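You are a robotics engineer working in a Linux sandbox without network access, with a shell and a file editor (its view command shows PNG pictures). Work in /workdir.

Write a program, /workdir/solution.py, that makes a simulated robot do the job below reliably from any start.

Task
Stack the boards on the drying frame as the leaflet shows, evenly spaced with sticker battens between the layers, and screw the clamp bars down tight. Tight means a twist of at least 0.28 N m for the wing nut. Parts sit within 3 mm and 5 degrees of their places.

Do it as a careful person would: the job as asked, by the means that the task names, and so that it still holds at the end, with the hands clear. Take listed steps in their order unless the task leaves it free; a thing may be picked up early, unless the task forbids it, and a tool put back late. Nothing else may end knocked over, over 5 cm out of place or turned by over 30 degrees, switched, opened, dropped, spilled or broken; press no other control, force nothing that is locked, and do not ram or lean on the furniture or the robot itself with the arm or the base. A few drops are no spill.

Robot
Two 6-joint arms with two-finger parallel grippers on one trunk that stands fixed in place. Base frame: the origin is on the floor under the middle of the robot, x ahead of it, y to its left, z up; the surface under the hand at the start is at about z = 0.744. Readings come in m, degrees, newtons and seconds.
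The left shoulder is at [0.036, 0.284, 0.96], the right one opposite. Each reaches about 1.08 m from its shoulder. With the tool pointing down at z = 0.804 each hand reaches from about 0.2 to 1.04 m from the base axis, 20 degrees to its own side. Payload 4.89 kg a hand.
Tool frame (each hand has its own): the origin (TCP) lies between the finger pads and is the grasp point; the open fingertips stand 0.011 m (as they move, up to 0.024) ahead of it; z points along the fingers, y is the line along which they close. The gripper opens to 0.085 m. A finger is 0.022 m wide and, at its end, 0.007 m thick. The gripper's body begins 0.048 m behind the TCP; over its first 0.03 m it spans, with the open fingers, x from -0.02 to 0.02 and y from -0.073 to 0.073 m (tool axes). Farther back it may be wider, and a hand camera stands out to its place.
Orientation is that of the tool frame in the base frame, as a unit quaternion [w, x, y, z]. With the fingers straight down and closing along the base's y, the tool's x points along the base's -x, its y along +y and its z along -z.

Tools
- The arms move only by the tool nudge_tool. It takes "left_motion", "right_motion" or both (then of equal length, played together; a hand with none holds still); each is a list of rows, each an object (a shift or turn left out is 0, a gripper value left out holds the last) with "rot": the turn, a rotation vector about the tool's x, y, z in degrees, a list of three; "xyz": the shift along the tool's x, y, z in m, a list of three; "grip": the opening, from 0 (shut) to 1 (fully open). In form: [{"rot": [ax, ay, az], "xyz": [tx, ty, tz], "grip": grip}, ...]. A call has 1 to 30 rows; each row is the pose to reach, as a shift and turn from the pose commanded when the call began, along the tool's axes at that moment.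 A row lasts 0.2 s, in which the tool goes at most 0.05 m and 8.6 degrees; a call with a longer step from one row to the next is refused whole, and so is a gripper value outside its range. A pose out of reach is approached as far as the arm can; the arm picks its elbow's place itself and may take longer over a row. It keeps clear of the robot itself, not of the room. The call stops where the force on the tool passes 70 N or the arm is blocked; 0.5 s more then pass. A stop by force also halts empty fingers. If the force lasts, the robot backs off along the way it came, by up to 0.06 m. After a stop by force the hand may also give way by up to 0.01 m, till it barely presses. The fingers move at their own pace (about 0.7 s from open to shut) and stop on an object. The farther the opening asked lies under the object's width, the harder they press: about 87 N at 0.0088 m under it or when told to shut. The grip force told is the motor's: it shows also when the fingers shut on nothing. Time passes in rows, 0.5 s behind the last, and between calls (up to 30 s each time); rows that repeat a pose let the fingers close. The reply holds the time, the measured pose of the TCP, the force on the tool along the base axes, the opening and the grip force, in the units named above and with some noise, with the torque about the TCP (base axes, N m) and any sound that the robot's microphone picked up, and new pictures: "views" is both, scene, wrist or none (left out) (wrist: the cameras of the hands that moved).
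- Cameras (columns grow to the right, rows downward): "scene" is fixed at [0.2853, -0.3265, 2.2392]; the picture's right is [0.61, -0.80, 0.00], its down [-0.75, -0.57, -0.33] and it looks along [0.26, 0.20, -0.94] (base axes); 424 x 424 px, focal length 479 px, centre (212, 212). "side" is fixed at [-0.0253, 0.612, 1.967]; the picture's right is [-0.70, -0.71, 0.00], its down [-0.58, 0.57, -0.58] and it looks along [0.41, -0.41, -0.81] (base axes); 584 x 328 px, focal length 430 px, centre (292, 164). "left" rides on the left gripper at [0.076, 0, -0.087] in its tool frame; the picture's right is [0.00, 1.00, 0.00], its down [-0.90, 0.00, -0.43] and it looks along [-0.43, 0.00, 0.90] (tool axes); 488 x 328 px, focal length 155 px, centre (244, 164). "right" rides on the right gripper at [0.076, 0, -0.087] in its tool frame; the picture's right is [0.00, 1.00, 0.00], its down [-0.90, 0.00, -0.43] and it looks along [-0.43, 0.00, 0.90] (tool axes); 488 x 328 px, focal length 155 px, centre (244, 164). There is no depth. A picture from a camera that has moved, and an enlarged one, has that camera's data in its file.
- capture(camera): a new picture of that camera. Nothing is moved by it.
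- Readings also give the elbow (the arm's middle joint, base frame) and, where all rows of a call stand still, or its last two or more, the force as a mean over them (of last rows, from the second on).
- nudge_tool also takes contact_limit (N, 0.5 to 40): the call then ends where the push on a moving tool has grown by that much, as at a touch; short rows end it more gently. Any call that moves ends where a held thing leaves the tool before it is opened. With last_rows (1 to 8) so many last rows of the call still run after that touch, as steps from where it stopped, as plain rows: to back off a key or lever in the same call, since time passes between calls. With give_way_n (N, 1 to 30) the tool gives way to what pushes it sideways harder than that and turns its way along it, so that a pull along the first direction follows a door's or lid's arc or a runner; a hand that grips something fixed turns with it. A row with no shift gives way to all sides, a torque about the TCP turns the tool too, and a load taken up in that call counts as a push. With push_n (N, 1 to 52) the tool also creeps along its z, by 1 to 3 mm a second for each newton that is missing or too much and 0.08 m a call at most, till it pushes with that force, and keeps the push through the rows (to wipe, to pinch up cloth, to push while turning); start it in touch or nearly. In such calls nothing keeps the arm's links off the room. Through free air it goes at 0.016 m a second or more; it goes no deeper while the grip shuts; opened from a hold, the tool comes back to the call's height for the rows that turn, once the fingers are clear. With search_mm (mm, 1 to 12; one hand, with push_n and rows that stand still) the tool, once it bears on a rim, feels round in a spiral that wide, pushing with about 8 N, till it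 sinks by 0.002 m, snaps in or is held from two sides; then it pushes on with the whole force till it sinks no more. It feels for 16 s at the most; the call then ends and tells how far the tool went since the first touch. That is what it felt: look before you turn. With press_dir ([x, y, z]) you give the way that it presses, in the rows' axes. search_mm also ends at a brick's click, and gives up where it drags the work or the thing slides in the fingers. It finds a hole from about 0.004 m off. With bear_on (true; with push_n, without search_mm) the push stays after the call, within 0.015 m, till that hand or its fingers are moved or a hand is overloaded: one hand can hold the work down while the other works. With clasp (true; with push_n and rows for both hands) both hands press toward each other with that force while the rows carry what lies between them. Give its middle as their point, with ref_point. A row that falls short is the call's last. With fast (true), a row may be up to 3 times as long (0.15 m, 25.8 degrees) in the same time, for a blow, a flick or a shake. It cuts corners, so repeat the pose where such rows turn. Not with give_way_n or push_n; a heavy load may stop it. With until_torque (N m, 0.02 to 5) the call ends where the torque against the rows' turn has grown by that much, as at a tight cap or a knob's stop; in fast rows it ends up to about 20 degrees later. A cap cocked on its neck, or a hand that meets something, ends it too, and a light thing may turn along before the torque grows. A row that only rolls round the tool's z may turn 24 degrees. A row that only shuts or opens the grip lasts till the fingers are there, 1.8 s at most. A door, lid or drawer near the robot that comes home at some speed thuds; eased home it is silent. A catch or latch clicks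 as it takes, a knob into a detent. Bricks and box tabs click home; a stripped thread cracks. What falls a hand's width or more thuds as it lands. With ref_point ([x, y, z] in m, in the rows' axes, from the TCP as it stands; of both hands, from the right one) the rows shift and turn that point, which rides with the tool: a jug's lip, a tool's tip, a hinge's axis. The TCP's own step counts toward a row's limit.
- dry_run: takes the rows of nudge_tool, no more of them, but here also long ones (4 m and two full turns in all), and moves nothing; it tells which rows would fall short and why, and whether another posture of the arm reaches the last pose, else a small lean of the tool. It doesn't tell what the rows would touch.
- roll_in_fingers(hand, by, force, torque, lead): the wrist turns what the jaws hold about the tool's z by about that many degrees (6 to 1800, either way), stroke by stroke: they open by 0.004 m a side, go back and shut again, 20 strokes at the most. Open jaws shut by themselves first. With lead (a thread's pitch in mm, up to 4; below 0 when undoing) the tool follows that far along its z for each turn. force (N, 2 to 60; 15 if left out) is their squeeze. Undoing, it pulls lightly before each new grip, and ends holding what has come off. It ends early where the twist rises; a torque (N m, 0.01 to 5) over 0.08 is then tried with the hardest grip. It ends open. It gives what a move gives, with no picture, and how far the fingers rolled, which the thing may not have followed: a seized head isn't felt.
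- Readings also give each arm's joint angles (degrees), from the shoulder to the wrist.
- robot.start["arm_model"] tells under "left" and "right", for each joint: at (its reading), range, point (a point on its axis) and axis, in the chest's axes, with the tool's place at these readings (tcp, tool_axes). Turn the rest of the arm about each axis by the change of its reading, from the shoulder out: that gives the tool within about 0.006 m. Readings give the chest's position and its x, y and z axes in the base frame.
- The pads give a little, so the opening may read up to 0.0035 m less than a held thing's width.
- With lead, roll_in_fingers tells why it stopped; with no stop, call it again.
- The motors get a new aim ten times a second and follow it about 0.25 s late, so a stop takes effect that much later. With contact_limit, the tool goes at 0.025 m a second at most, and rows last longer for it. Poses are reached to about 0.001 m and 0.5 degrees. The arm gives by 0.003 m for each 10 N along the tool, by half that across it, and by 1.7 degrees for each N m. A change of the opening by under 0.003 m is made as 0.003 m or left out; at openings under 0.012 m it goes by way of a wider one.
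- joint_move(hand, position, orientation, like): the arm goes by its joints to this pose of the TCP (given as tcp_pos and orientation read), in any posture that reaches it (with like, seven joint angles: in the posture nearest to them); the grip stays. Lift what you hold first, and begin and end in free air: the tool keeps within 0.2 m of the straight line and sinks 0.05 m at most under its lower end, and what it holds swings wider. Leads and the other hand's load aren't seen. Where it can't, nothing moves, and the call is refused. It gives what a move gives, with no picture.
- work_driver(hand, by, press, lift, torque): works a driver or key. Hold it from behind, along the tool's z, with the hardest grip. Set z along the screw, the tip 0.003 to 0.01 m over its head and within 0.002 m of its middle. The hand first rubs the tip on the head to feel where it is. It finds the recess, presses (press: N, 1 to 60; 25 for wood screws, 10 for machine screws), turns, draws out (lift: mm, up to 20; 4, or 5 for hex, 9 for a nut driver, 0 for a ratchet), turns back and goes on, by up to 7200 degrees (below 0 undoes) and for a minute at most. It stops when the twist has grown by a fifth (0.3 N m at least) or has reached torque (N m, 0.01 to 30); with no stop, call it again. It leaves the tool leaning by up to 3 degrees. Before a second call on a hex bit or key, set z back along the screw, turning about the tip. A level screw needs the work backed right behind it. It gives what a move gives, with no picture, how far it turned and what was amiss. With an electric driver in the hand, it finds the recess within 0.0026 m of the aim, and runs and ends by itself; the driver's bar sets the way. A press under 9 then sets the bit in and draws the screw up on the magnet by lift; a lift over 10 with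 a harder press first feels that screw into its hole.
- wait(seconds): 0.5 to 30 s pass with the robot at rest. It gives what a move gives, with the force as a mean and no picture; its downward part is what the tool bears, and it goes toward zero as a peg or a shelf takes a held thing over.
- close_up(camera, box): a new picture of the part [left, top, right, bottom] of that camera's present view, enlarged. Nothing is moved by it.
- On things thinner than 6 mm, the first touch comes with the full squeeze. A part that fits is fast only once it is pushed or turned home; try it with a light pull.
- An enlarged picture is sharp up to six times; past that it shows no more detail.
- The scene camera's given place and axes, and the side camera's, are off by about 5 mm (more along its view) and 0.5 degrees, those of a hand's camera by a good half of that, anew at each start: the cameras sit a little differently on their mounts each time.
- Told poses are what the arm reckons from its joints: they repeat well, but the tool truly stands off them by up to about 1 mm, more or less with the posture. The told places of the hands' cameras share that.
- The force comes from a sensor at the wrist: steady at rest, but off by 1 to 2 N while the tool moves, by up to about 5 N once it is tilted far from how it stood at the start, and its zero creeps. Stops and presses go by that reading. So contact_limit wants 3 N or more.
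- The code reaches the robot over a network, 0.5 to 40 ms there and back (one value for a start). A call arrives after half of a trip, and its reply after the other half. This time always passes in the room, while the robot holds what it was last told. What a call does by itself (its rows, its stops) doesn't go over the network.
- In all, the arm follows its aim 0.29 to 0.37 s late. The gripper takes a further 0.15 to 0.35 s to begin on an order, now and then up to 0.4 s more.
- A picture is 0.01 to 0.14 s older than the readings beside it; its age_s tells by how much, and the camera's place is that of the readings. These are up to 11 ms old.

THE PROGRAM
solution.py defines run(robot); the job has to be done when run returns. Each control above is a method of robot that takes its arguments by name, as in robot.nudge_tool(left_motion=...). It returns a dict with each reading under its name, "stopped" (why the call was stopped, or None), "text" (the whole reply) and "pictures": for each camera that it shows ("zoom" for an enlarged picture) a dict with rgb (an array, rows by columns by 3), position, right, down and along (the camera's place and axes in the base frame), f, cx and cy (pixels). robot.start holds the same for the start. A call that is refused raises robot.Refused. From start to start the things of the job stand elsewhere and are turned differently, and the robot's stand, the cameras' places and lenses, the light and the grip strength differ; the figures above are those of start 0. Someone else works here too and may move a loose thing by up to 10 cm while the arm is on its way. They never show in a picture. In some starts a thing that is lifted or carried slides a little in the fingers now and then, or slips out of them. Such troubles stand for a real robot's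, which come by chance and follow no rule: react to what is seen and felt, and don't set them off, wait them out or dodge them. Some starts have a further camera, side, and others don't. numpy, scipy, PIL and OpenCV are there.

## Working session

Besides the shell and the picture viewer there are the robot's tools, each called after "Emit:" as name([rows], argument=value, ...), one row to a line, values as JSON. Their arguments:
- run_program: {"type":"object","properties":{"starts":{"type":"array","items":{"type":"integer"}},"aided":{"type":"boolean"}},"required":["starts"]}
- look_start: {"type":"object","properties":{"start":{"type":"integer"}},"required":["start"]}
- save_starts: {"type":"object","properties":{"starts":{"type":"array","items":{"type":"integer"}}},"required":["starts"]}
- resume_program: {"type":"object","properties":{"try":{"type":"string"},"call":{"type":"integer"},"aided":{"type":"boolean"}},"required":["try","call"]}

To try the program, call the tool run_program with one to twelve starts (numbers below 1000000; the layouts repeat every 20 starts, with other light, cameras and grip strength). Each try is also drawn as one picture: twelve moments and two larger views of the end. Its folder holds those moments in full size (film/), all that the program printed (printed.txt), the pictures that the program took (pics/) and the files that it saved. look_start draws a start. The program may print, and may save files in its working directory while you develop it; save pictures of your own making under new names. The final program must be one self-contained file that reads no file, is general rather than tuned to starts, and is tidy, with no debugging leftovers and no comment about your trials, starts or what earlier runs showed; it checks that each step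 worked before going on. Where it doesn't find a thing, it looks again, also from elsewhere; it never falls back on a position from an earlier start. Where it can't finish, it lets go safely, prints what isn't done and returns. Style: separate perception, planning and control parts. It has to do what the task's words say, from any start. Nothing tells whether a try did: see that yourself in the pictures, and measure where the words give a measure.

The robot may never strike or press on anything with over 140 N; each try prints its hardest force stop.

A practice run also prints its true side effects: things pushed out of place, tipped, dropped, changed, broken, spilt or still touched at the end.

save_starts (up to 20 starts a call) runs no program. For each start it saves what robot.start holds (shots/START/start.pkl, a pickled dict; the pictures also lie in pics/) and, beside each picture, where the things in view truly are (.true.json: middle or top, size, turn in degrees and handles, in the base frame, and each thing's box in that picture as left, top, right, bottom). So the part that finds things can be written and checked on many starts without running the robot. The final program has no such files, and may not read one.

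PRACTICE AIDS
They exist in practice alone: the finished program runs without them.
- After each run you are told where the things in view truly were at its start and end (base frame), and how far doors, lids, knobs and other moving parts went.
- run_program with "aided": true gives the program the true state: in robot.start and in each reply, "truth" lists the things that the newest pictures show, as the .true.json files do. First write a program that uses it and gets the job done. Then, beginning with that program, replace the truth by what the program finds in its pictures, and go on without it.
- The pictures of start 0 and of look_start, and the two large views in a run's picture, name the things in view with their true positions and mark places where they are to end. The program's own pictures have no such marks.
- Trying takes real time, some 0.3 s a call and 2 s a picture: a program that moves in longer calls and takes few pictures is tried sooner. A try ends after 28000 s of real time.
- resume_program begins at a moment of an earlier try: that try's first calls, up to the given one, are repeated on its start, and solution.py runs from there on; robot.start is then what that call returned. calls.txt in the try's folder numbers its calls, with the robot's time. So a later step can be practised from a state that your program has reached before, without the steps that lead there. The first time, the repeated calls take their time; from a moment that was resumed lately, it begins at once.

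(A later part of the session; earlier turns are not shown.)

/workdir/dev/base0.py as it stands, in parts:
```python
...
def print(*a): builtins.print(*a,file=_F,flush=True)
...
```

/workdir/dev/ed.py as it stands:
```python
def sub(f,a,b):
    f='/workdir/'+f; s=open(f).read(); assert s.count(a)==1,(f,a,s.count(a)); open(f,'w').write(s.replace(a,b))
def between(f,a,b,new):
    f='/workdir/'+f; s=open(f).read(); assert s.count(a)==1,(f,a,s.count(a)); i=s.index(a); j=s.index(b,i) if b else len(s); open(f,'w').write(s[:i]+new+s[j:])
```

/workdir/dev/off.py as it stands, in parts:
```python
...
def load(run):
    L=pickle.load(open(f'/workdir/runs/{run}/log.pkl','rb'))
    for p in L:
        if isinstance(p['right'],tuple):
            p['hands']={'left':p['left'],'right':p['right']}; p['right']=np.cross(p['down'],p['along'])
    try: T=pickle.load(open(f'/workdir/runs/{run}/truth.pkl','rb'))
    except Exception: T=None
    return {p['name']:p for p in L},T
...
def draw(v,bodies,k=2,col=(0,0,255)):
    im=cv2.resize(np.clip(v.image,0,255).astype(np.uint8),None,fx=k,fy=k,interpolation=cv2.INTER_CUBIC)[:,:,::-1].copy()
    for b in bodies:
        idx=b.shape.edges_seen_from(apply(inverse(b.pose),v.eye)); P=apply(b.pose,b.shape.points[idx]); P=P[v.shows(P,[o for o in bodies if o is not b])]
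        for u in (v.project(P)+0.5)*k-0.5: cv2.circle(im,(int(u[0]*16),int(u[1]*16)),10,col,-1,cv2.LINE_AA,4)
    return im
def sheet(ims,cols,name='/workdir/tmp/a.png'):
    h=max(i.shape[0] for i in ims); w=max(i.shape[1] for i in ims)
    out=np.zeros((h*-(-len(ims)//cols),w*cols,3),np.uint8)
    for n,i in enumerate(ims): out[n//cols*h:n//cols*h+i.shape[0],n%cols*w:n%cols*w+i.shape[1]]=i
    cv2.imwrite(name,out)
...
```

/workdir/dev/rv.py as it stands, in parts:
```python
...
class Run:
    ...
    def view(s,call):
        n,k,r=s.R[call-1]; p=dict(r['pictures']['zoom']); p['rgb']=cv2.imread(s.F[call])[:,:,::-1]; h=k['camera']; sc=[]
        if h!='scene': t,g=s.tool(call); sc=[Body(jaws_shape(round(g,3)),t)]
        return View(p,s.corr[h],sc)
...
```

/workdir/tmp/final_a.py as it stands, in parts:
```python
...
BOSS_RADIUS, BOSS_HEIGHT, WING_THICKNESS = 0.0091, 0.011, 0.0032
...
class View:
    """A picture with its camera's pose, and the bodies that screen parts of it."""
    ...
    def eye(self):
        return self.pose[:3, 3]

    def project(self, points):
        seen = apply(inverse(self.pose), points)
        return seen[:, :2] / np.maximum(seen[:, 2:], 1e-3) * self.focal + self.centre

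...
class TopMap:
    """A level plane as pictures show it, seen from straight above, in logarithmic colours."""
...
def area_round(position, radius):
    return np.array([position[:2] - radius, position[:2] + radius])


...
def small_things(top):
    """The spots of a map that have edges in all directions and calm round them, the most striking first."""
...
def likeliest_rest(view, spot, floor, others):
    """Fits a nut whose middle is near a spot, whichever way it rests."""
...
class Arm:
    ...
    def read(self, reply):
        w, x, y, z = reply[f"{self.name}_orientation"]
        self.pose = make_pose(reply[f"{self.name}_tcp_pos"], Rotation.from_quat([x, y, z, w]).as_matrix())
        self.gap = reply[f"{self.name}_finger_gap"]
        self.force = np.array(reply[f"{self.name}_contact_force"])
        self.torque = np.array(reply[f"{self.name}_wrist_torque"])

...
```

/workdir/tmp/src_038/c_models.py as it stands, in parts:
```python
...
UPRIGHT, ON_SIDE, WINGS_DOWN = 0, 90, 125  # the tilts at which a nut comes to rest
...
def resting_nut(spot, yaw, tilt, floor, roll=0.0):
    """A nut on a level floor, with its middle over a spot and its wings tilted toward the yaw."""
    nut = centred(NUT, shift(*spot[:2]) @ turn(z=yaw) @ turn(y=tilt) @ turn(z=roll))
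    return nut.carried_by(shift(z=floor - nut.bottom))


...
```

```bash
cd /workdir && sed -n 1,84p src/e_find.py; sed -n 200,210p src/e_find.py; sed -n 234,241p src/e_find.py; sed -n 316,380p src/e_find.py; cat dev/off.py; cat dev/debug.py
```

```text
# ======================================================================================
# Perception: finding things
# ======================================================================================

WORK_AREA = np.array([(0.12, -0.85), (1.15, 0.85)])


class TopMap:
    """A level plane as pictures show it, seen from straight above, in logarithmic colours."""

    def __init__(self, views, area, height, cell, others=()):
        self.origin, self.height, self.cell = np.array(area[0]), height, cell
        x, y = np.meshgrid(*(np.arange(low, high, cell) for low, high in zip(*area)))
        self.points = np.dstack([x, y, np.full_like(x, height)])
        total, count = np.zeros(self.points.shape, np.float32), np.zeros(x.shape, np.float32)
        coarse = self.points[1::3, 1::3]
        for view in views:
            shown = view.shows(coarse.reshape(-1, 3), others).reshape(coarse.shape[:2])
            shown = cv2.resize(shown.astype(np.float32), x.shape[::-1]) > 0.9
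            total += view.sample(view.project(self.points.reshape(-1, 3)).reshape(*x.shape, 2)) * shown[..., None]
            count += shown
        self.known = count > 0
        self.colours = np.log(np.maximum(total, 0) / np.maximum(count, 1)[..., None] + 8)
        self.table_colour = commonest(self.colours[self.known]) if self.known.any() else np.zeros(3)
        self.colours = ((self.colours - self.table_colour) * self.known[..., None]).astype(np.float32)

    def colour_beside(self, bodies):
        """The colour of the table near these bodies, clear of their shadows."""
        points, colours = self.points[self.known][::7], self.colours[self.known][::7]
        gaps = np.min([body.clearance(points) for body in bodies] + [np.ones(len(points))], axis=0)
        beside = (gaps > 0.015) & (gaps < 0.08)
        return self.table_colour + (commonest(colours[beside]) if beside.any() else 0)

    def scan(self, feature, score, least, step=2.0):
        """The places where a pattern of boxes scores well, best first, as (score, pose).

        The score gets a function for the feature's mean over a box (x, y, length, width) of the pattern.
        """
        rows, columns = feature.shape
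        best, best_yaw = np.full(feature.shape, -np.inf, np.float32), np.zeros(feature.shape)
        for yaw in np.arange(0, 180, step):
            warp = cv2.getRotationMatrix2D((columns / 2, rows / 2), yaw, 1)
            size = (np.abs(warp[:, :2]) @ (columns, rows)).astype(int)
            warp[:, 2] += (size - (columns, rows)) / 2
            scores = score(self.box_means(cv2.warpAffine(feature, warp, tuple(size))))
            scores = cv2.warpAffine(scores, warp, (columns, rows), flags=cv2.WARP_INVERSE_MAP | cv2.INTER_LINEAR)
            best_yaw[scores > best] = yaw
            best = np.maximum(best, scores)
        return [(best[at], shift(*self.points[at]) @ turn(z=best_yaw[at])) for at in self.peaks(best, least, 0.02)]

    def box_means(self, feature):
        rows, columns = feature.shape
        rim = int(0.2 / self.cell)

        @lru_cache(maxsize=None)
        def blurred(*size):
            means = cv2.blur(feature, tuple(int(side / self.cell / 2) * 2 + 1 for side in size))
            return cv2.copyMakeBorder(means, rim, rim, rim, rim, cv2.BORDER_CONSTANT)

        def mean(x, y, length, width):
            column, row = rim + round(x / self.cell), rim + round(y / self.cell)
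            return blurred(length, width)[row:row + rows, column:column + columns]

        return mean

    def peaks(self, scores, least, apart):
        tops = (scores == ndimage.maximum_filter(scores, int(2 * apart / self.cell))) & (scores > least)
        return sorted(zip(*np.nonzero(tops)), key=lambda at: -scores[at])


def commonest(colours):
    """The colour that most of the others lie close to."""
    colours = colours[::max(1, len(colours) // 1500)]
    tints = np.c_[colours[:, 0] - colours[:, 1], colours[:, 1] - colours[:, 2], colours[:, 1] / 6]
    close = cdist(tints, tints) < 0.04
    return colours[close[close.sum(1).argmax()]].mean(0)


def area_round(position, radius):
    return np.array([position[:2] - radius, position[:2] + radius])


            self.tints[kind] = np.median(own + [tint + offset], axis=0)


@dataclass
class Find:
    body: Body
    merit: float
    whole: bool = True
    tint: np.ndarray = None


def without_overlaps(finds):
    kept = []
    for find in sorted(finds, key=lambda find: -find.merit):
        if not any(overlap(find.body, other.body) for other in kept):
            kept.append(find)
    return kept




def small_things(top):
    """The spots of a map that have edges in all directions and calm round them, the most striking first."""
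    inner = cv2.erode(np.float32(top.known), np.ones((5, 5)))
    x, y = (cv2.Sobel(top.colours[..., 2], -1, *order) * inner for order in ((1, 0), (0, 1)))
    xx, yy, xy = (cv2.GaussianBlur(product, (0, 0), 0.009 / top.cell) for product in (x * x, y * y, x * y))
    busy = np.sqrt(np.maximum((xx + yy) / 2 - np.hypot((xx - yy) / 2, xy), 0))
    around = np.median([np.roll(busy, step, (0, 1)) for step in circle(0.042 / top.cell, count=12).astype(int)], axis=0)
    return [top.points[at] for at in top.peaks(busy - 1.5 * around, 0.05, 0.016)]


def likeliest_rest(view, spot, floor, others):
    """Fits a nut whose middle is near a spot, whichever way it rests."""
    rests = [(yaw, tilt) for tilt in (UPRIGHT, ON_SIDE, WINGS_DOWN) for yaw in range(0, 360 if tilt else 180, 15)]
    steps, guesses = np.random.default_rng(0).normal(size=(400, 2)), []
    for yaw, tilt in rests:
        nut = resting_nut(spot, yaw, tilt, floor)
        trace = EdgeTrace(view, nut, others, 0.004 * np.r_[nut.pose[:2, :3].T, np.zeros((9, 2))], 1.0)
        if trace.count > 60:
            merits = trace.merits(steps, 0.06) / (trace.count + 10)
            guesses.append((merits.max(), nut.carried_by(shift(*0.004 * steps[merits.argmax()]))))
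    fits = [fit_resting_nut(view, nut, others) for _, nut in sorted(guesses, key=lambda guess: -guess[0])[:5]]
    return max(fits, key=lambda fit: fit.strength, default=None)


def fit_resting_nut(view, nut, others):
    for spread in (1.0, 0.4):
        fit = fit_edges([view], nut, spread * freedom_of(0.001, 0, 8), others, level=True)
        nut = fit.body
    return fit


def find_nuts(views, area, floor, others, likely):
    """The nuts that rest on a level floor, best first; `likely` tells the spots that are worth a try."""
    finds = []
    for spot in list(filter(likely, small_things(TopMap(views, area, floor + BOSS_HEIGHT, 0.0015, others))))[:24]:
        view = min(views, key=lambda view: np.abs(view.project(spot[None]) - view.size / 2).max())
        fit = likeliest_rest(view, spot, floor, others)
        if fit and fit.support > 0.74:
            finds.append(Find(fit.body, fit.support))
    return without_overlaps(finds)


def settle_nut(steep_view, slant_view, nut, sinkings, others):
    """A nut may have rolled till a wing is down, or sunk into a gap, which shows only in a slanting view."""
    def slant_support(fit):
        return fit_edges([slant_view], fit.body, freedom_of(0.001, 0.001), others).support

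    ray, fits = nut.middle - steep_view.eye, []
    for roll, sunk in itertools.product((0, 10, -10, 20, -20) if abs(nut.pose[2, 2]) < 0.2 else (0,), sinkings):
        guess = nut.at(shift(*-sunk * ray / ray[2]) @ nut.pose @ turn(z=roll))
        fits.append(fit_resting_nut(steep_view, guess, others))
    log("  rolls", [(round(f.support, 2), round(slant_support(f), 2)) for f in fits])
    best = max(fits, key=slant_support)
    best.support = min(best.support, slant_support(best) + 0.05)
    return best
import glob,pickle,time,sys
_src=''.join(open(f).read() for f in sorted(glob.glob('/workdir/src/*.py')))
open('/workdir/tmp/all_src.py','w').write(_src)
exec(compile(_src,'/workdir/tmp/all_src.py','exec'))
np.set_printoptions(precision=3, suppress=True, linewidth=200)
RUNS=[f'010_start{s}' for s in (21,24,26,27,28,30,31,33,34,35,39,53)]
def load(run):
    L=pickle.load(open(f'/workdir/runs/{run}/log.pkl','rb'))
    for p in L:
        if isinstance(p['right'],tuple):
            p['hands']={'left':p['left'],'right':p['right']}; p['right']=np.cross(p['down'],p['along'])
    try: T=pickle.load(open(f'/workdir/runs/{run}/truth.pkl','rb'))
    except Exception: T=None
    return {p['name']:p for p in L},T
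def mkview(p,corr=np.eye(4)):
    sc=[]
    if p['cam'] in('left','right'):
        t,R,g=p['hands'][p['cam']]; sc=[Body(jaws_shape(round(g,3)),make_pose(t,R))]
    return View(p,corr,sc)
def draw(v,bodies,k=2,col=(0,0,255)):
    im=cv2.resize(np.clip(v.image,0,255).astype(np.uint8),None,fx=k,fy=k,interpolation=cv2.INTER_CUBIC)[:,:,::-1].copy()
    for b in bodies:
        idx=b.shape.edges_seen_from(apply(inverse(b.pose),v.eye)); P=apply(b.pose,b.shape.points[idx]); P=P[v.shows(P,[o for o in bodies if o is not b])]
        for u in (v.project(P)+0.5)*k-0.5: cv2.circle(im,(int(u[0]*16),int(u[1]*16)),10,col,-1,cv2.LINE_AA,4)
    return im
def sheet(ims,cols,name='/workdir/tmp/a.png'):
    h=max(i.shape[0] for i in ims); w=max(i.shape[1] for i in ims)
    out=np.zeros((h*-(-len(ims)//cols),w*cols,3),np.uint8)
    for n,i in enumerate(ims): out[n//cols*h:n//cols*h+i.shape[0],n%cols*w:n%cols*w+i.shape[1]]=i
    cv2.imwrite(name,out)
try: CAL=pickle.load(open('/workdir/tmp/cal.pkl','rb'))
except Exception: pass
KINDS={k.name:k for k in (DARK,ORANGE,PALE,BATTEN,BAR)}
def truebodies(T): return [part(KINDS[t['name']],shift(*t['centre'][:2],t['foot_top_z'][0])@turn(z=t['yaw'])) for t in T if t['name'] in KINDS]
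def scenecorr(L,run):
    vs=[mkview(L[f'scene{i}']) for i in range(4)]; F=Body(FRAME,CAL[run,'right'][0])
    f=find_frame(vs,area_round(F.position,0.25),F.position[2])
    c=shift(*(vs[0].pose[:3,:3].T@(F.position-f.body.position)))
    return c@fit_edges([v.corrected(c) for v in vs],F,np.zeros(6),camera_freedom=freedom_of(0.002,0.003,0.7,0.03)).correction


# ---- development wrapper ----
import pickle as _pickle, time as _time, traceback as _tb
np.set_printoptions(precision=4, suppress=True, linewidth=220, legacy='1.25')
_OUT=None; _REC=[]; _CLOCK=[0]
def log(*a): print(f'[{len(_REC)} {_CLOCK[0]:.0f}s]',*a,file=_OUT,flush=True)
def delta(a,b):
    d=inverse(a)@b; return f'{np.round(d[:3,3]*1000,1)}mm {np.round(rotation_vector(d),2)}deg'
class _Rec:
    def __init__(s,robot): s._r=robot; s.start=robot.start; s.Refused=robot.Refused
    def __getattr__(s,n):
        def f(**k):
            try: r=getattr(s._r,n)(**k)
            except s.Refused as e:
                _REC.append((n,k,str(e))); log('REFUSED',n,e); raise
            q=dict(r); q['pictures']={c:{a:b for a,b in p.items() if a!='rgb'} for c,p in r.get('pictures',{}).items()}
            _REC.append((n,k,q)); _CLOCK[0]=r.get('clock',_CLOCK[0])
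            x=[l for l in r['text'].split('\n') if not l.startswith(('left_','right_','chest','clock')) and 'joints allow' not in l and 'mean' not in l and 'stops so far' not in l]
            if n!='close_up' and x and 'every row' not in r['text']: log('    ~',' | '.join(x).replace("the force on the tool changed by as much as was asked; the commanded pose now lies on the row's line, as far along as the tool got","touch")[:260])
            return r
        return f
_run=run
def run(robot):
    global _OUT
    if not getattr(robot,'replaying',0) is True: _OUT=open('out.txt','w')
    t=_time.time()
    try: _run(_Rec(robot))
    except Exception:
        log(_tb.format_exc()); raise
    finally:
        log('END real',round(_time.time()-t),'cpu',round(_time.process_time()))
        if _OUT: _pickle.dump((robot.start,_REC),open('rec.pkl','wb'))
def _creep(job,view):
    b=job.bench; out=[]
    for slot in SLOTS[10:13]:
        t=b.target(slot); o=[b.frame]+[b.target(x) for x in b.filled if x is not slot]
        d=inverse(t.pose)@refit(view,t,(0.003,0.002,0,0,0,1),o).body.pose; out.append((round(d[0,3]*1e3,1),round(d[1,3]*1e3,1),round(rotation_vector(d)[2],1)))
    return out
```

```bash
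cd /workdir && cat > dev/cv.py <<'E'
exec(open('/workdir/dev/rv.py').read())
import json
def cview(run,k):
    d=f'/workdir/runs/{run}/pics/{k:03d}_zoom'; p=json.load(open(d+'.json')); p['rgb']=cv2.imread(d+'.png')[:,:,::-1]; return View(p)
E
cat > tmp/q.py <<'E'
exec(open('/workdir/dev/cv.py').read())
R='039_start400'; T=0.7443; ims=[]
v=cview(R,797); ray=v.pose[:3,:3]@np.r_[(np.array([245,195])-v.centre)/v.focal,1]; P=v.eye+ray*(T+0.009-v.eye[2])/ray[2]; print(P)
for k in (795,797,800,816,819,833):
    v=cview(R,k); top=TopMap([v],area_round(P,0.16 if k<799 else 0.4),T+BOSS_HEIGHT,0.0015); S=small_things(top)
    print(k,len(S),[(i,np.round((s-P)[:2]*1e3)) for i,s in enumerate(S) if np.linalg.norm((s-P)[:2])<0.03])
    for s in [s for s in S if np.linalg.norm((s-P)[:2])<0.03]+[P]:
        f=likeliest_rest(v,s,T,[]); 
        if f: print('   ',round(f.support,2),round(f.strength,2),np.round((f.body.middle-P)*1e3,1),f.body.pose[2,:3])
    if f:
        im=draw(v,[f.body],k=2); u=(v.project(P[None])[0]*2).astype(int); r=int(v.focal/np.linalg.norm(v.eye-P)*0.035*2)
        ims.append(cv2.resize(im[max(u[1]-r,0):u[1]+r,max(u[0]-r,0):u[0]+r],(400,400)))
sheet(ims,3)
E
python3 tmp/q.py
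```

```text
[0.509 0.226 0.753]
795 5 [(0, array([ 1., -4.]))]
    0.64 0.64 [ 3.6 -0.6  0.1] [-1. -0.  0.]
    0.66 0.64 [ 0.8 -1.1  0.1] [-1. -0.  0.]
797 3 [(0, array([ 1., -1.]))]
    0.59 0.44 [ 1.4 -0.8  0.1] [-1.  0.  0.]
    0.72 0.5 [2.1 0.5 0.1] [-1.  0.  0.]
800 28 [(1, array([ 8., 20.]))]
    0.63 0.67 [ 8.2 18.6  0.1] [-1.  0.  0.]
    0.61 0.58 [ 7.6  5.8 -1.5] [-0.819 -0.    -0.574]
816 22 [(3, array([4., 5.]))]
    0.57 0.57 [ 1.4  6.3 -1.5] [-0.819  0.    -0.574]
    0.57 0.57 [ 1.1  6.2 -1.5] [-0.819  0.    -0.574]
819 35 [(1, array([ 1., -4.]))]
    0.6 0.58 [  3.  -10.8   0.1] [-1.  0.  0.]
    0.56 0.55 [1.2 3.1 1.9] [0. 0. 1.]
833 31 [(0, array([4., 1.]))]
    0.56 0.61 [3.7 7.9 1.9] [0. 0. 1.]
    0.59 0.6 [2.6 7.4 1.9] [0. 0. 1.]
```

View /workdir/tmp/a.png

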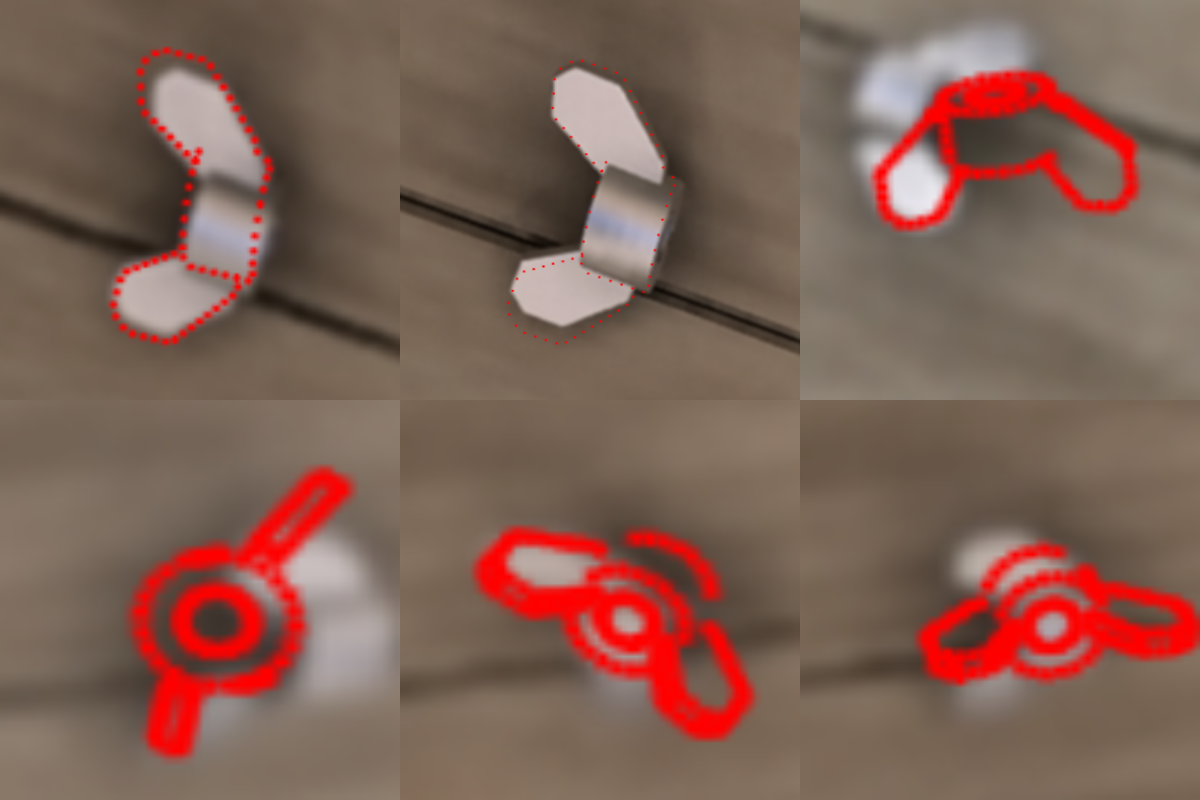

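```bash
cd /workdir && cat dev/ed.py; cat > tmp/e1.py <<'E'
exec(open('/workdir/dev/ed.py').read())
E
grep -n "ON_SIDE\|WINGS_DOWN\|UPRIGHT\|resting_nut\|lies_on_one_wing" src/*.py; cat dev/nd.py dev/nh.py | head -80
```

```text
def sub(f,a,b):
    f='/workdir/'+f; s=open(f).read(); assert s.count(a)==1,(f,a,s.count(a)); open(f,'w').write(s.replace(a,b))
def between(f,a,b,new):
    f='/workdir/'+f; s=open(f).read(); assert s.count(a)==1,(f,a,s.count(a)); i=s.index(a); j=s.index(b,i) if b else len(s); open(f,'w').write(s[:i]+new+s[j:])
src/c_models.py:14:UPRIGHT, ON_SIDE, WINGS_DOWN = 0, 90, 125  # the tilts at which a nut comes to rest
src/c_models.py:168:def resting_nut(spot, yaw, tilt, floor, roll=0.0):
src/c_models.py:174:def lies_on_one_wing(body):
src/e_find.py:330:    rests = [(yaw, tilt) for tilt in (UPRIGHT, ON_SIDE, WINGS_DOWN) for yaw in range(0, 360 if tilt else 180, 15)]
src/e_find.py:333:        nut = resting_nut(spot, yaw, tilt, floor)
src/e_find.py:338:    fits = [fit_resting_nut(view, nut, others) for _, nut in sorted(guesses, key=lambda guess: -guess[0])[:5]]
src/e_find.py:342:def fit_resting_nut(view, nut, others):
src/e_find.py:368:        fits.append(fit_resting_nut(steep_view, guess, others))
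src/f_plan.py:351:        for spacing, tilt, spot in itertools.product((1.0, 0.3, 0.15, -1.0), (UPRIGHT, WINGS_DOWN, ON_SIDE), spots):
src/f_plan.py:357:                        and (tilt == UPRIGHT or spacing < 0.2 or self.lies_handily(rest))
src/f_plan.py:387:            return [part(arm.load.kind, pose) for pose in poses if tilt == UPRIGHT]
src/f_plan.py:388:        return [resting_nut(spot[:3, 3], heading(pose[:, 0]), tilt, self.bench.table) for pose in poses]
src/h_scout.py:218:        bench.loose.append(resting_nut(stray.position, 0, ON_SIDE, bench.table))
src/i_job.py:72:            body = self.tip_over(body) if lies_on_one_wing(body) and body in bench.loose else body
import glob,re,numpy as np
for f in sorted(glob.glob('/workdir/runs/0[2-9]*/out.txt')):
    L=open(f).read().split('\n')
    for i,l in enumerate(L):
        if 'slipped out' in l and 'SETBACK' in l:
            inj='INJECTED' in L[i-1]
            if 'wing nut' not in l and inj: continue
            m=re.search(r'DROPPED \[(.*?)\]',L[i+1])
            if not m: continue
            p=np.array(m[1].split(),float); s=''
            if 'wing nut' in l:
                F=[np.array(x[1].split(','),float) for x in (re.search(r' nut \(\D*(?:0\.[89]|1\.0).*?array\(\[(.*?)\]',k.replace('np.float64','')) for k in L[i:]) if x]
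                s=[round(float(np.linalg.norm((q-p)[:2])),3) for q in F[:4]]
            print(f.split('/')[3],'inj' if inj else 'REAL',l.split('the ')[1].split(' slipped')[0],p.round(2),s)
import sys,re,numpy as np
for run in sys.argv[1:]:
    L=open(f'/workdir/runs/{run}/out.txt').read().split('\n')
    table=[float(re.findall(r'\[([-\d\. e]+)\]',l)[0].split()[2]) for l in L if 'calibrated' in l][-1]
    print(run,table); rows={}; cur=None
    for l in L:
        m=re.search(r'(SLOT|TIGHTEN) (1[5-8])',l)
        if m: cur=dict(k=m[1][0],z=[],d=None,g=[]); rows.setdefault(m[2],[]).append(cur)
        if cur is None: continue
        m=re.search(r'nut on rod ([\d\.]+) \[(.*?)\]',l)
        if m: cur['d']=(m[1],m[2].split()[2])
        m=re.search(r'stroke .*\] ([\d\.]+) \[(.*?)\]$',l)
        if m: cur['z'].append(float(m[2].split()[2])-table); cur['g'].append(float(m[1]))
    for k,v in rows.items():
        print(' ',k,' | '.join(f"{c['k']} {c['d'] or ''} {c['z'][0]*1e3:.1f}>{c['z'][-1]*1e3:.1f} g{c['g'][-1]*1e3:.0f}" if c['z'] else f"{c['k']} {c['d']}" for c in v if c['z'] or c['d']).replace("'",''))
```

```bash
cd /workdir && cat src/f_plan.py
```

```text
# ======================================================================================
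# Planning
# ======================================================================================

ROLL_LIMIT = 171.0
FIRST_ROLL, LAST_ROLL = -160.0, 90.0  # the last joint where a nut meets its rod, and where each stroke ends
WING_TIP_HEIGHT = 0.0153  # where the pads meet the wings, above the nut's underside
WING_GRIP_DEPTH = 0.0137  # how far the fingertips reach down past the wings' tops
TIPPING_GAP = 0.0255  # the fingertips stand on both wings of a nut that lies on its side
CANT_PER_GAP = 8000  # how far timber is canted between the pads, for each metre that their gap exceeds its width


def tool_down(position, yaw):
    """The tool pointing straight down, with its x axis and so its camera toward the yaw."""
    return shift(*position) @ turn(z=yaw) @ turn(x=180)


def raised(pose, height):
    return shift(z=height) @ pose


def alike(a, b):
    return flat_distance(a, b) < 0.01 and np.allclose(a, b, atol=0.06)


def straight_path(start, goal, pace=0.04, swing=8.0):
    way, rotation = goal[:3, 3] - start[:3, 3], rotation_vector(inverse(start) @ goal)
    count = int(max(np.linalg.norm(way) / pace, np.linalg.norm(rotation) / swing)) + 1
    return [shift(*share * way) @ start @ turn(*share * rotation) for share in np.arange(1, count + 1) / count]


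class Reach:
    """Where an arm gets in its elbow-up posture."""

    def __init__(self, model, chest):
        points, axes = np.array(model["point"]), np.array(model["axis"])
        self.base = points[0] + chest
        self.side = np.sign(self.base[1])
        self.side_step = (points[5] - points[0]) @ axes[1]
        self.longest = sum(np.linalg.norm(np.cross(points[b] - points[a], axes[1])) for a, b in ((1, 3), (3, 4)))
        self.wrist_link = abs((model["tcp"] - points[5]) @ axes[5])
        self.tool_length = abs((model["tcp"] - points[5]) @ axes[6])

    def wrist(self, pose):
        """The middles of the wrist's three housings, from the tool inward."""
        outer = apply(pose, (0, 0, -self.tool_length))
        spoke = (outer - self.base)[:2]
        bearing = heading(spoke) - np.degrees(np.arcsin(np.clip(self.side_step / np.linalg.norm(spoke), -1, 1)))
        sideways = turn(z=bearing)[:3, 1]
        middle = outer - self.wrist_link * unit(np.cross(pose[:3, 2], sideways))
        return np.array([outer, middle, middle - self.side_step * sideways])

    def roll(self, pose):
        """The last joint's angle about the tool's z."""
        outer, middle, _ = self.wrist(pose)
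        return -heading((middle - outer) @ pose[:3, :3])

    def rolled(self, position, roll):
        """The tool pointing straight down, with the last joint at that angle."""
        pose = tool_down(position, 180)
        return pose @ turn(z=roll - self.roll(pose))

    def strain(self, pose):
        """How far a pose is too distant (positive) or too near (negative); 0 if it is in reach."""
        outer, _, inner = self.wrist(pose) - self.base
        too_near = min(np.linalg.norm(outer[:2]) - 0.22, np.linalg.norm(inner) - 0.14, 0)
        return too_near or max(np.linalg.norm(inner) - self.longest + 0.006, 0)

    def allows(self, pose, headroom=0.04):
        """Whether the tool gets to a pose, and away from it upward and backward."""
        return all(not self.strain(near) and abs(self.roll(near)) < ROLL_LIMIT
                   for near in (pose, raised(pose, headroom), pose @ shift(z=-0.035)))

    def within(self, pose):
        """The pose, shifted toward or away from the arm's base till it is in reach."""
        outward = unit((pose[:3, 3] - self.base) * (1, 1, 0))
        for _ in range(60):
            if not self.strain(pose):
                break
            pose = shift(*-0.015 * np.sign(self.strain(pose)) * outward) @ pose
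        return pose

    def arc(self, start, goal):
        """A path round the arm's base, on which the last joint turns the way that its range allows."""
        ends = np.array([(np.hypot(*spoke[:2]), heading(spoke), spoke[2])
                         for spoke in (start[:3, 3] - self.base, goal[:3, 3] - self.base)])
        roll = self.roll(goal) - self.roll(start)
        rest = rotation_vector(inverse(start) @ goal @ turn(z=-roll))

        def pose_at(share):
            radius, bearing, height = ends[0] + share * (ends[1] - ends[0])
            axes = (start @ turn(*share * rest) @ turn(z=share * roll))[:3, :3]
            return make_pose(self.base + apply(turn(z=bearing), (radius, 0, height)), axes)

        steps = [inverse(pose_at(share)) @ pose_at(share + 0.1) for share in np.arange(10) / 10]
        count = int(10 * max(max(np.linalg.norm(step[:3, 3]) / 0.04, np.linalg.norm(rotation_vector(step)) / 8)
                             for step in steps)) + 1
        return [pose_at(share) for share in np.arange(1, count + 1) / count]

    def route(self, start, goal, ceiling, load=None):
        """Up till the fingers and their load are over the ceiling, across, and down to the goal.

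        Timber rises outward from under the arm's shoulder, and is swung round only where its ends stay clear of it.
        """
        def out(pose, radius):
            spoke = (pose[:3, 3] - self.base) * (1, 1, 0)
            return shift(*max(0, radius - np.linalg.norm(spoke)) * unit(spoke)) @ pose if long_load else pose

        def aloft(pose):
            lowest = min(pose[2, 3] - 0.025, load.carried_by(pose).bottom if load else np.inf)
            return self.within(raised(out(pose, 0.32), max(0, ceiling - lowest)))

        long_load = load is not None and load.kind is not NUT
        up, over = aloft(start), aloft(goal)
        first, last = out(up, 0.42), out(over, 0.42)
        return (straight_path(start, up) + straight_path(up, first) + self.arc(first, last)
                + straight_path(last, over) + straight_path(over, goal))

    def lookout(self, point, yaw, start, back=0.0):
        """A pose at a point, or so far back from it, along the yaw or against it: whichever turns the wrist less."""
        poses = [self.within(tool_down(point, yaw + flip) @ shift(x=-back)) for flip in (0, 180)]
        return min(poses, key=lambda pose: (abs(self.roll(pose)) > 145, abs(self.roll(pose) - self.roll(start))))


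def room_for_hand(reach, pose, gap, obstacles, table):
    """How far the hand stays from the obstacles on its way straight down to a pose."""
    wrist, housing, jaws = reach.wrist(pose), Body(HOUSING, pose), Body(jaws_shape(round(gap, 3)), pose)
    room = min(wrist[:, 2].min() - 0.07, housing.bottom - 0.005, jaws.bottom + 0.001) - table
    for body in obstacles:
        room = min(room, body.clearance(wrist).min() - 0.07)
        for piece, margin in ((housing, 0.005), (jaws, 0.0)):
            for height in np.arange(0, body.top + 0.015 - piece.bottom, 0.03):
                room = min(room, room_between(piece.carried_by(shift(z=height)), body) - margin)
    return room


@dataclass
class Grasp:
    pose: np.ndarray
    width: float
    opening: float
    cost: float
    way_out: np.ndarray

    @property
    def deepest(self):
        """The pose in which the open fingertips are as far ahead as they get in closing."""
        return self.pose @ shift(z=fingertip(self.width) - fingertip(self.opening))


def grasps_across(top, width, height, depth, stances):
    """Grasps along the y of a pose on a part's top. A stance is (flip, shift along x, pitch, roll, cost)."""
    way_out = unit(UP - top[2, 1] * top[:3, 1])
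    for flip, along, pitch, roll, cost in stances:
        rise = 0.011 * abs(np.sin(np.radians(pitch))) + (width / 2 + 0.008) * abs(np.sin(np.radians(roll)))
        reach = min(depth, height - rise - 0.002)
        pose = (top @ turn(z=flip) @ shift(along + 0.6 * reach * np.tan(np.radians(pitch)), 0, -reach)
                @ turn(x=180 + roll) @ turn(y=pitch) @ shift(z=-fingertip(width)))
        yield Grasp(pose, width, width + 0.014, cost, way_out)
        if abs(roll) < 1:
            yield Grasp(pose, width, width + 0.007, cost + 0.8, way_out)


def timber_grasps(body):
    """A piece of timber is best taken off its middle, where the hand camera sees one of its ends."""
    kind = body.kind
    top, width, height = upper_face(body)
    spots = [(kind.length / 2 - inset, cost)
             for inset, cost in ((0.1, 0), (0.08, 0.5), (0.055, 1), (0.025, 1.5), (0.125, 2.5))]
    spots = [(along, cost + 4000 * max(along - 0.05, 0) ** 2) for along, cost in spots]  # held far out, it sags
    stances = [(flip, along, pitch, roll, cost + abs(pitch) / 10 + abs(roll) / 2)
               for flip in (0, 180) for along, cost in spots
               for pitch in (0, 15, -15, 28, -28) for roll in (0, 5, -5, 9, -9, 13, -13)]
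    shallow = [(flip, along, pitch, roll, cost + 2.5) for flip, along, pitch, roll, cost in stances if not roll]
    return [*grasps_across(top, width, height, 0.015 if kind is BAR else min(0.012, height - 0.003), stances),
            *grasps_across(top, width, height, 0.006, shallow)]


def nut_grasps(nut):
    """A nut is best taken by its wing tips; one on its side with the wrist and its camera toward the wings.

    The other grasps serve to get it out of a tight place.
    """
    def top_over(point, rise):
        return shift(*point + rise * UP) @ turn(z=heading(nut.pose[:, 1]) - 90)

    tips, tilt = apply(nut.pose, WING_TIP_HEIGHT * UP), angle_between(nut.pose[:3, 2], UP)
    droop = abs(nut.pose[2, 1]) * NUT.width / 2
    brush = max(0.006 - (tips[2] - droop - nut.bottom), 0)  # for a wing that is down the fingertips brush the floor
    leans = list(itertools.product((0, 180), (0, 20, -20, 35, -35)))
    roll = 0.55 * np.degrees(np.arcsin(nut.pose[2, 1]))  # the smooth tips need pads that are nearly square to them
    if tilt < 45:
        by_tips = [(flip, 0, pitch, 0, abs(pitch) / 20) for flip, pitch in leans]
    elif tilt < 110:
        by_tips = [(flip, 0.0001 * pitch, pitch, -roll if flip else roll,
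                    abs(pitch + 20) / 40 if flip == 0 and pitch <= 0 else 3 + abs(pitch) / 20)
                   for flip, pitch in leans if not (pitch and brush)]
    else:
        by_tips = [(0, -0.0055, -35, 0, 0), (0, 0, 0, 0, 3), (180, 0, 0, 0, 3)]  # leaning, only the pads' corners reach
    awkward = [(flip, 0, pitch, 0, 12 + abs(pitch) / 20) for flip, pitch in leans if tilt < 110]
    other_way = (NUT.length, BOSS_HEIGHT, 0.009) if tilt < 45 else (0.02, NUT.length, 0.015)
    return [*grasps_across(top_over(tips, 0.005), NUT.width, tips[2] + 0.005 - nut.bottom + brush,
                           0.012 + droop, by_tips),
            *grasps_across(top_over(nut.middle, 0 if tilt < 45 else BOSS_RADIUS) @ turn(z=90), *other_way, awkward)]


def grasps_for(body):
    return nut_grasps(body) if body.kind is NUT else timber_grasps(body)


def squared_up(load, gap):
    """A piece of timber in the fingers, as square to the pads as their gap shows it to be."""
    axis = 1 + np.argmax(np.abs(load.pose[1, 1:3]))
    play = max(gap - (load.kind.width, load.kind.height)[axis - 1] - 0.0001, 0) * CANT_PER_GAP
    swing = swing_between(load.pose[:3, axis] * np.sign(load.pose[1, axis]), np.eye(3)[1])
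    lengthwise = load.pose[:3, 0]
    pivot = load.middle - (load.middle @ lengthwise) * lengthwise
    return load.carried_by(turn_about(pivot, swing - np.clip(swing @ lengthwise, -play, play) * lengthwise))


def settling_release(load, rest):
    """The tool's pose for putting a load down so that it comes to rest like the given body.

    Where the tool would have to lean far for that, the load is let go on an edge, and settles by itself.
    """
    pose = rest.pose @ inverse(load.pose)
    upright = swing_between(pose[:3, 2], -UP)
    spared = np.clip(np.linalg.norm(upright) - 36, 0, 56) * (0.55 if load.kind is NUT else 0.8)
    pose = turn_about(rest.position, spared * unit(upright)) @ pose
    return raised(pose, rest.bottom - load.carried_by(pose).bottom)


def release_slack(load):
    """How far each finger opens to let a load settle on the table."""
    return 0.008 if load.kind is NUT else 0.004


def offset_from(target, body):
    """How far a piece of timber lies from its target, and by what angle it is turned or tilted."""
    angle = max(abs(wrap(angle_between(body.pose[:3, axis], target.pose[:3, axis]), 180)) for axis in (0, 1))
    return np.linalg.norm(body.middle - target.middle), angle


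class Planner:
    """Chooses the arm, the grasp and the place of release."""

    def __init__(self, bench, rig):
        self.bench, self.rig = bench, rig

    def arms_for(self, body):
        """The arms, of which the first is the nearer to a part and to the slot that is next for it."""
        slots = [self.bench.slot_for(body)] if self.bench.open_slots else []
        return self.rig.arms_by_distance(body.position, *(self.bench.target(slot).position for slot in slots))

    def grasp(self, body, slot):
        """The arm and grasp for a part, by preference such that it can go straight to the slot."""
        grasps = grasps_for(body)
        for grasp in grasps:
            grasp.cost += 3 * sum(alike(grasp.pose, miss) for miss in self.bench.misses)
        offers = [(grasp.cost + 5 * rank, arm, grasp)
                  for rank, arm in enumerate(self.arms_for(body)) for grasp in grasps]
        best = np.inf, None, None
        for cost, arm, grasp in sorted(offers, key=lambda offer: offer[0]):
            if cost >= best[0]:
                break
            cost += self.trouble(arm, grasp, body, slot, best[0] - cost)
            if cost < best[0] and self.rig.reaches(arm, grasp.pose):
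                best = cost, arm, grasp
        log("  grasp", round(best[0], 2), *([best[1].name, (inverse(body.pose) @ best[2].pose)[:3, 3], best[2].pose[:3, 2], best[2].opening, "room", round(room_for_hand(best[1].reach, best[2].pose, best[2].opening, self.bench.neighbours(body), self.bench.table), 4), "roll", round(best[1].reach.roll(best[2].pose))] if best[1] else []))
        return best[1:]

    def trouble(self, arm, grasp, body, slot, bearable):
        """What a grasp costs in wrist turning, regripping and lack of room; infinite if it is impossible."""
        if not arm.reach.allows(grasp.pose):
            return np.inf
        cost = abs(arm.reach.roll(grasp.pose) - arm.reach.roll(arm.aim)) / 300
        if self.release(arm, body.carried_by(inverse(grasp.pose)), slot, grasp.pose) is None:
            cost += 8
        if cost >= bearable:
            return np.inf
        pose = grasp.pose if body.kind is NUT else grasp.deepest
        room = room_for_hand(arm.reach, pose, grasp.opening, self.bench.neighbours(body), self.bench.table)
        return cost + max(0, 0.002 - room) / 0.001 if room > -0.0012 else np.inf

    def drag(self, body):
        """How to draw a hemmed-in part free with the shut fingertips: the arm, their pose on it, and the way."""
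        def ease(way):
            moved = body.carried_by(shift(*way))
            if bench.margin_of([moved.middle]) < min(bench.margin_of([body.middle]), 0) - 0.007 or any(
                    room_between(moved, other) < room - 0.001 for other, room in zip(others, rooms)):
                return -np.inf
            return max(1000 * min(room_for_hand(arm.reach, shift(*way) @ grasp.pose, grasp.opening, others,
                                                bench.table), 0.005) - grasp.cost
                       for grasp in plain) - 10 * np.linalg.norm(way)

        bench, arm = self.bench, self.rig.arms_by_distance(body.position)[0]
        others, yaw = bench.neighbours(body), heading(body.pose[:, 0])
        rooms = [room_between(body, other, 0.002) for other in others]
        plain = sorted((grasp for grasp in grasps_for(body) if angle_between(grasp.pose[:3, 2], -grasp.way_out) < 1),
                       key=lambda grasp: grasp.cost)[:24]
        way = max((apply(turn(z=yaw), (*step, 0)) for length in (0.007, 0.014, 0.03, 0.06, 0.1)
                   for step in circle(length, count=8 if body.kind is NUT else 4)), key=ease)
        poses = [tool_down((*body.middle[:2], body.top), yaw + flip) @ turn(y=pitch) @ shift(z=-fingertip(0))
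                 for pitch in (0, 20, -20) for flip in (0, 180, 90, 270)]
        pose = next((pose for pose in poses if arm.reach.allows(pose)
                     and room_for_hand(arm.reach, pose, 0.0, others, bench.table) > 0), None)
        log("  drag", body.kind.name, way, ease(way), ease(0 * way), pose is not None)
        return (arm, pose, way) if pose is not None and ease(way) > ease(0 * way) else None

    def tipping(self, nut):
        """How to press a nut that lies on one wing over onto the tops of both: the arm and two poses, or None.

        In the first pose the wings are level; from there the fingertips follow them forward and down.
        """
        bench = self.bench
        spot = apply(nut.pose, (0, BOSS_RADIUS * nut.pose[2, 1] / 2, 0.028))  # halfway along the boss's roll
        spot[2] = nut.position[2] + WING_THICKNESS / 2 + fingertip(TIPPING_GAP)
        for arm, flip in itertools.product(self.arms_for(nut), (0, 180)):
            level = tool_down(spot, heading(nut.pose[:, 2]) + flip)
            tipped = shift(*0.0045 * (nut.pose[:3, 2] - UP)) @ level
            if (arm.reach.allows(tipped) and self.rig.reaches(arm, level)
                    and room_for_hand(arm.reach, tipped, TIPPING_GAP, bench.neighbours(nut), bench.table) > 0):
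                return arm, level, tipped
        return None

    def release(self, arm, load, slot, start):
        """The tool's pose that puts a load in its slot, or None if it is held unsuitably for that."""
        target = self.bench.target(slot)
        if load.kind is not slot.kind:
            return None
        if slot.kind is NUT:
            pivot = apply(load.pose, WING_TIP_HEIGHT * UP)  # the rod's tip swings the nut upright about this
            pose = arm.reach.rolled((*target.position[:2], self.bench.table + ROD_TOP + WING_TIP_HEIGHT), FIRST_ROLL)
            square = (angle_between(load.pose[:3, 2], -UP) < 8
                      and abs(load.pose[2, 1]) < 0.04 and abs(load.pose[1, 1]) > 0.95)
            return pose @ shift(*-pivot) if square and arm.reach.allows(pose) else None
        poses = [make_pose(target.middle, target.pose[:3, :3]) @ turn(z=flip) @ turn(x=over)
                 @ inverse(make_pose(load.middle, load.pose[:3, :3])) for flip in (0, 180) for over in (0, 180)]
        poses = [pose for pose in poses if angle_between(pose[:3, 2], -UP) < 36 and arm.reach.allows(pose, 0.12)
                 and room_for_hand(arm.reach, pose, load.kind.width, [self.bench.frame], self.bench.table) > 0]
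        rolls = [arm.reach.roll(pose) for pose in poses]
        efforts = [abs(roll - arm.reach.roll(start)) + 0.3 * abs(roll) for roll in rolls]
        return poses[np.argmin(efforts)] if poses else None

    def resting_place(self, arm):
        """Where to put a load down, right side up if the grasp allows: the resting part and the tool's pose."""
        bench, spots = self.bench, self.spots_for(arm)
        gap = arm.gap + 2 * release_slack(arm.load)
        for spacing, tilt, spot in itertools.product((1.0, 0.3, 0.15, -1.0), (UPRIGHT, WINGS_DOWN, ON_SIDE), spots):
            places = [(rest, settling_release(arm.load, rest)) for rest in self.rests(arm, spot, tilt)]
            places.sort(key=lambda place: abs(arm.reach.roll(place[1]) - 0.7 * arm.reach.roll(arm.aim)))
            for rest, pose in places:
                if (arm.reach.allows(pose) and room_for_hand(arm.reach, pose, gap, [], bench.table) > 0.003 * spacing
                        and self.is_free(rest, spacing)
                        and (tilt == UPRIGHT or spacing < 0.2 or self.lies_handily(rest))
                        and room_for_hand(arm.reach, pose, gap, bench.neighbours(rest), bench.table) > 0.003 * spacing
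                        and self.rig.reaches(arm, pose)):
                    return rest, pose
        raise Setback(f"there is no free place for the {arm.load.kind.name}")

    def spots_for(self, arm):
        """Poses on the table, in easy reach and away from the stack: a grid, and where parts have lain."""
        def suits(point):
            return (bench.margin_of([point]) > 0 and bench.frame.clearance(point[None])[0] > 0.11
                    and not any(user.reach.strain(tool_down(point + height * UP, 0))
                                for user in users for height in (0, 0.15)))

        def bother(spot):
            cannot_lean = any(users[-1].reach.strain(tool_down(spot[:3, 3] + (*aside, 0), 0))
                              for aside in circle(0.08, count=4))
            return flat_distance(spot, handy) + max(-spot[1, 3] * arm.reach.side, 0) + 0.3 * cannot_lean

        bench, users = self.bench, [arm]
        if arm.load.kind is NUT and bench.open_slots:
            users.append(self.rig.arms_by_distance(bench.target(bench.slot_for(arm.held)).position)[0])
        grid = [shift(0.03 * x, 0.03 * y) @ bench.frame.pose for x, y in itertools.product(range(-25, 26), repeat=2)]
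        spots = [shift(*pose[:2, 3], bench.table) @ turn(z=heading(pose[:, 0])) for pose in grid + bench.vacated]
        handy = shift(*(2 * arm.held.position + (0.42, 0, 0)) / 3)  # toward where both hands work with ease
        return sorted((spot for spot in spots if suits(spot[:3, 3])), key=bother)

    def rests(self, arm, spot, tilt):
        """How the load could rest on a spot."""
        poses = [spot @ turn(z=yaw) for yaw in range(0, 360, 30)]
        if arm.load.kind is not NUT:
            return [part(arm.load.kind, pose) for pose in poses if tilt == UPRIGHT]
        return [resting_nut(spot[:3, 3], heading(pose[:, 0]), tilt, self.bench.table) for pose in poses]

    def lies_handily(self, body):
        """Whether a part could be taken with its best grasp."""
        reach, grasp = self.arms_for(body)[0].reach, min(grasps_for(body), key=lambda grasp: grasp.cost)
        return (reach.allows(grasp.pose, 0.08) and abs(reach.roll(grasp.pose)) < 140 and
                room_for_hand(reach, grasp.pose, grasp.opening, self.bench.neighbours(body), self.bench.table) > 0.001)

    def is_free(self, rest, spacing):
        """Whether a resting part keeps that share of its usual distance from the others and from the outline."""
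        margin, room = (0.13 * spacing, 0.05 * spacing) if rest.kind is NUT else (-0.015, 0.02 * spacing)
        return (self.bench.margin_of(rest.corners[:8]) > margin and room_between(rest, self.bench.frame) > 0.01
                and all(room_between(rest, other, abs(room)) >= room for other in self.bench.neighbours(rest)))
```

```bash
cd /workdir && cat > tmp/e1.py <<'E'
exec(open('/workdir/dev/ed.py').read())
sub('src/c_models.py','''the tilts at which a nut comes to rest
''','''the tilts at which a nut comes to rest
SIDE_ROLLS = (-20, -10, 0, 10, 20)  # on its side it can roll till a wing meets the floor
''')
between('src/e_find.py','def likeliest_rest','        trace = EdgeTrace','''def likeliest_rest(view, spot, floor, others):
    """Fits a nut whose middle is near a spot, whichever way it rests."""
    rests = [(UPRIGHT, 0), (WINGS_DOWN, 0)] + [(ON_SIDE, roll) for roll in SIDE_ROLLS[::2]]
    nuts = [resting_nut(spot, yaw, tilt, floor, roll)
            for tilt, roll in rests for yaw in range(0, 360 if tilt else 180, 15)]
    steps, guesses = np.random.default_rng(0).normal(size=(400, 2)), []
    for nut in nuts:
''')
sub('src/e_find.py','-guess[0])[:5]]','-guess[0])[:8]]')
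sub('src/e_find.py','''    for roll, sunk in itertools.product((0, 10, -10, 20, -20) if abs(nut.pose[2, 2]) < 0.2 else (0,), sinkings):
''','''    rolls = sorted(SIDE_ROLLS, key=abs) - np.degrees(np.arcsin(nut.pose[2, 1])) if abs(nut.pose[2, 2]) < 0.2 else (0,)
    for roll, sunk in itertools.product(rolls, sinkings):
''')
sub('src/e_find.py','''    """A nut may have rolled till a wing is down, or sunk into a gap, which shows only in a slanting view."""''','''    """How far a nut has rolled on its side, or sunk into a gap, shows well only in two views."""''')
E
python3 tmp/e1.py && python3 tmp/q.py
```

```text
[0.509 0.226 0.753]
795 5 [(0, array([ 1., -4.]))]
    0.96 0.76 [2.  0.3 0.1] [-0.94  -0.342  0.   ]
    0.97 0.76 [2.  0.3 0.1] [-0.94  -0.342  0.   ]
797 3 [(0, array([ 1., -1.]))]
    0.94 0.71 [1.5 0.5 0.1] [-0.94  -0.342  0.   ]
    0.94 0.71 [1.5 0.5 0.1] [-0.94  -0.342  0.   ]
800 28 [(1, array([ 8., 20.]))]
    0.83 0.74 [ 6.7 18.8  0.1] [-0.94  -0.342  0.   ]
    0.61 0.58 [ 7.6  5.8 -1.5] [-0.819 -0.    -0.574]
816 22 [(3, array([4., 5.]))]
    0.62 0.65 [3.  8.8 0.1] [-0.94  -0.342  0.   ]
    0.63 0.65 [2.6 8.8 0.1] [-0.94  -0.342  0.   ]
819 35 [(1, array([ 1., -4.]))]
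    0.55 0.59 [ 2.9 -1.7  0.1] [-0.94  -0.342  0.   ]
    0.67 0.6 [ 2.5 -0.6  0.1] [-0.94  -0.342  0.   ]
833 31 [(0, array([4., 1.]))]
    0.85 0.72 [1.6 1.6 0.1] [-0.94  -0.342  0.   ]
    0.83 0.72 [1.7 1.8 0.1] [-0.94  -0.342  0.   ]
```

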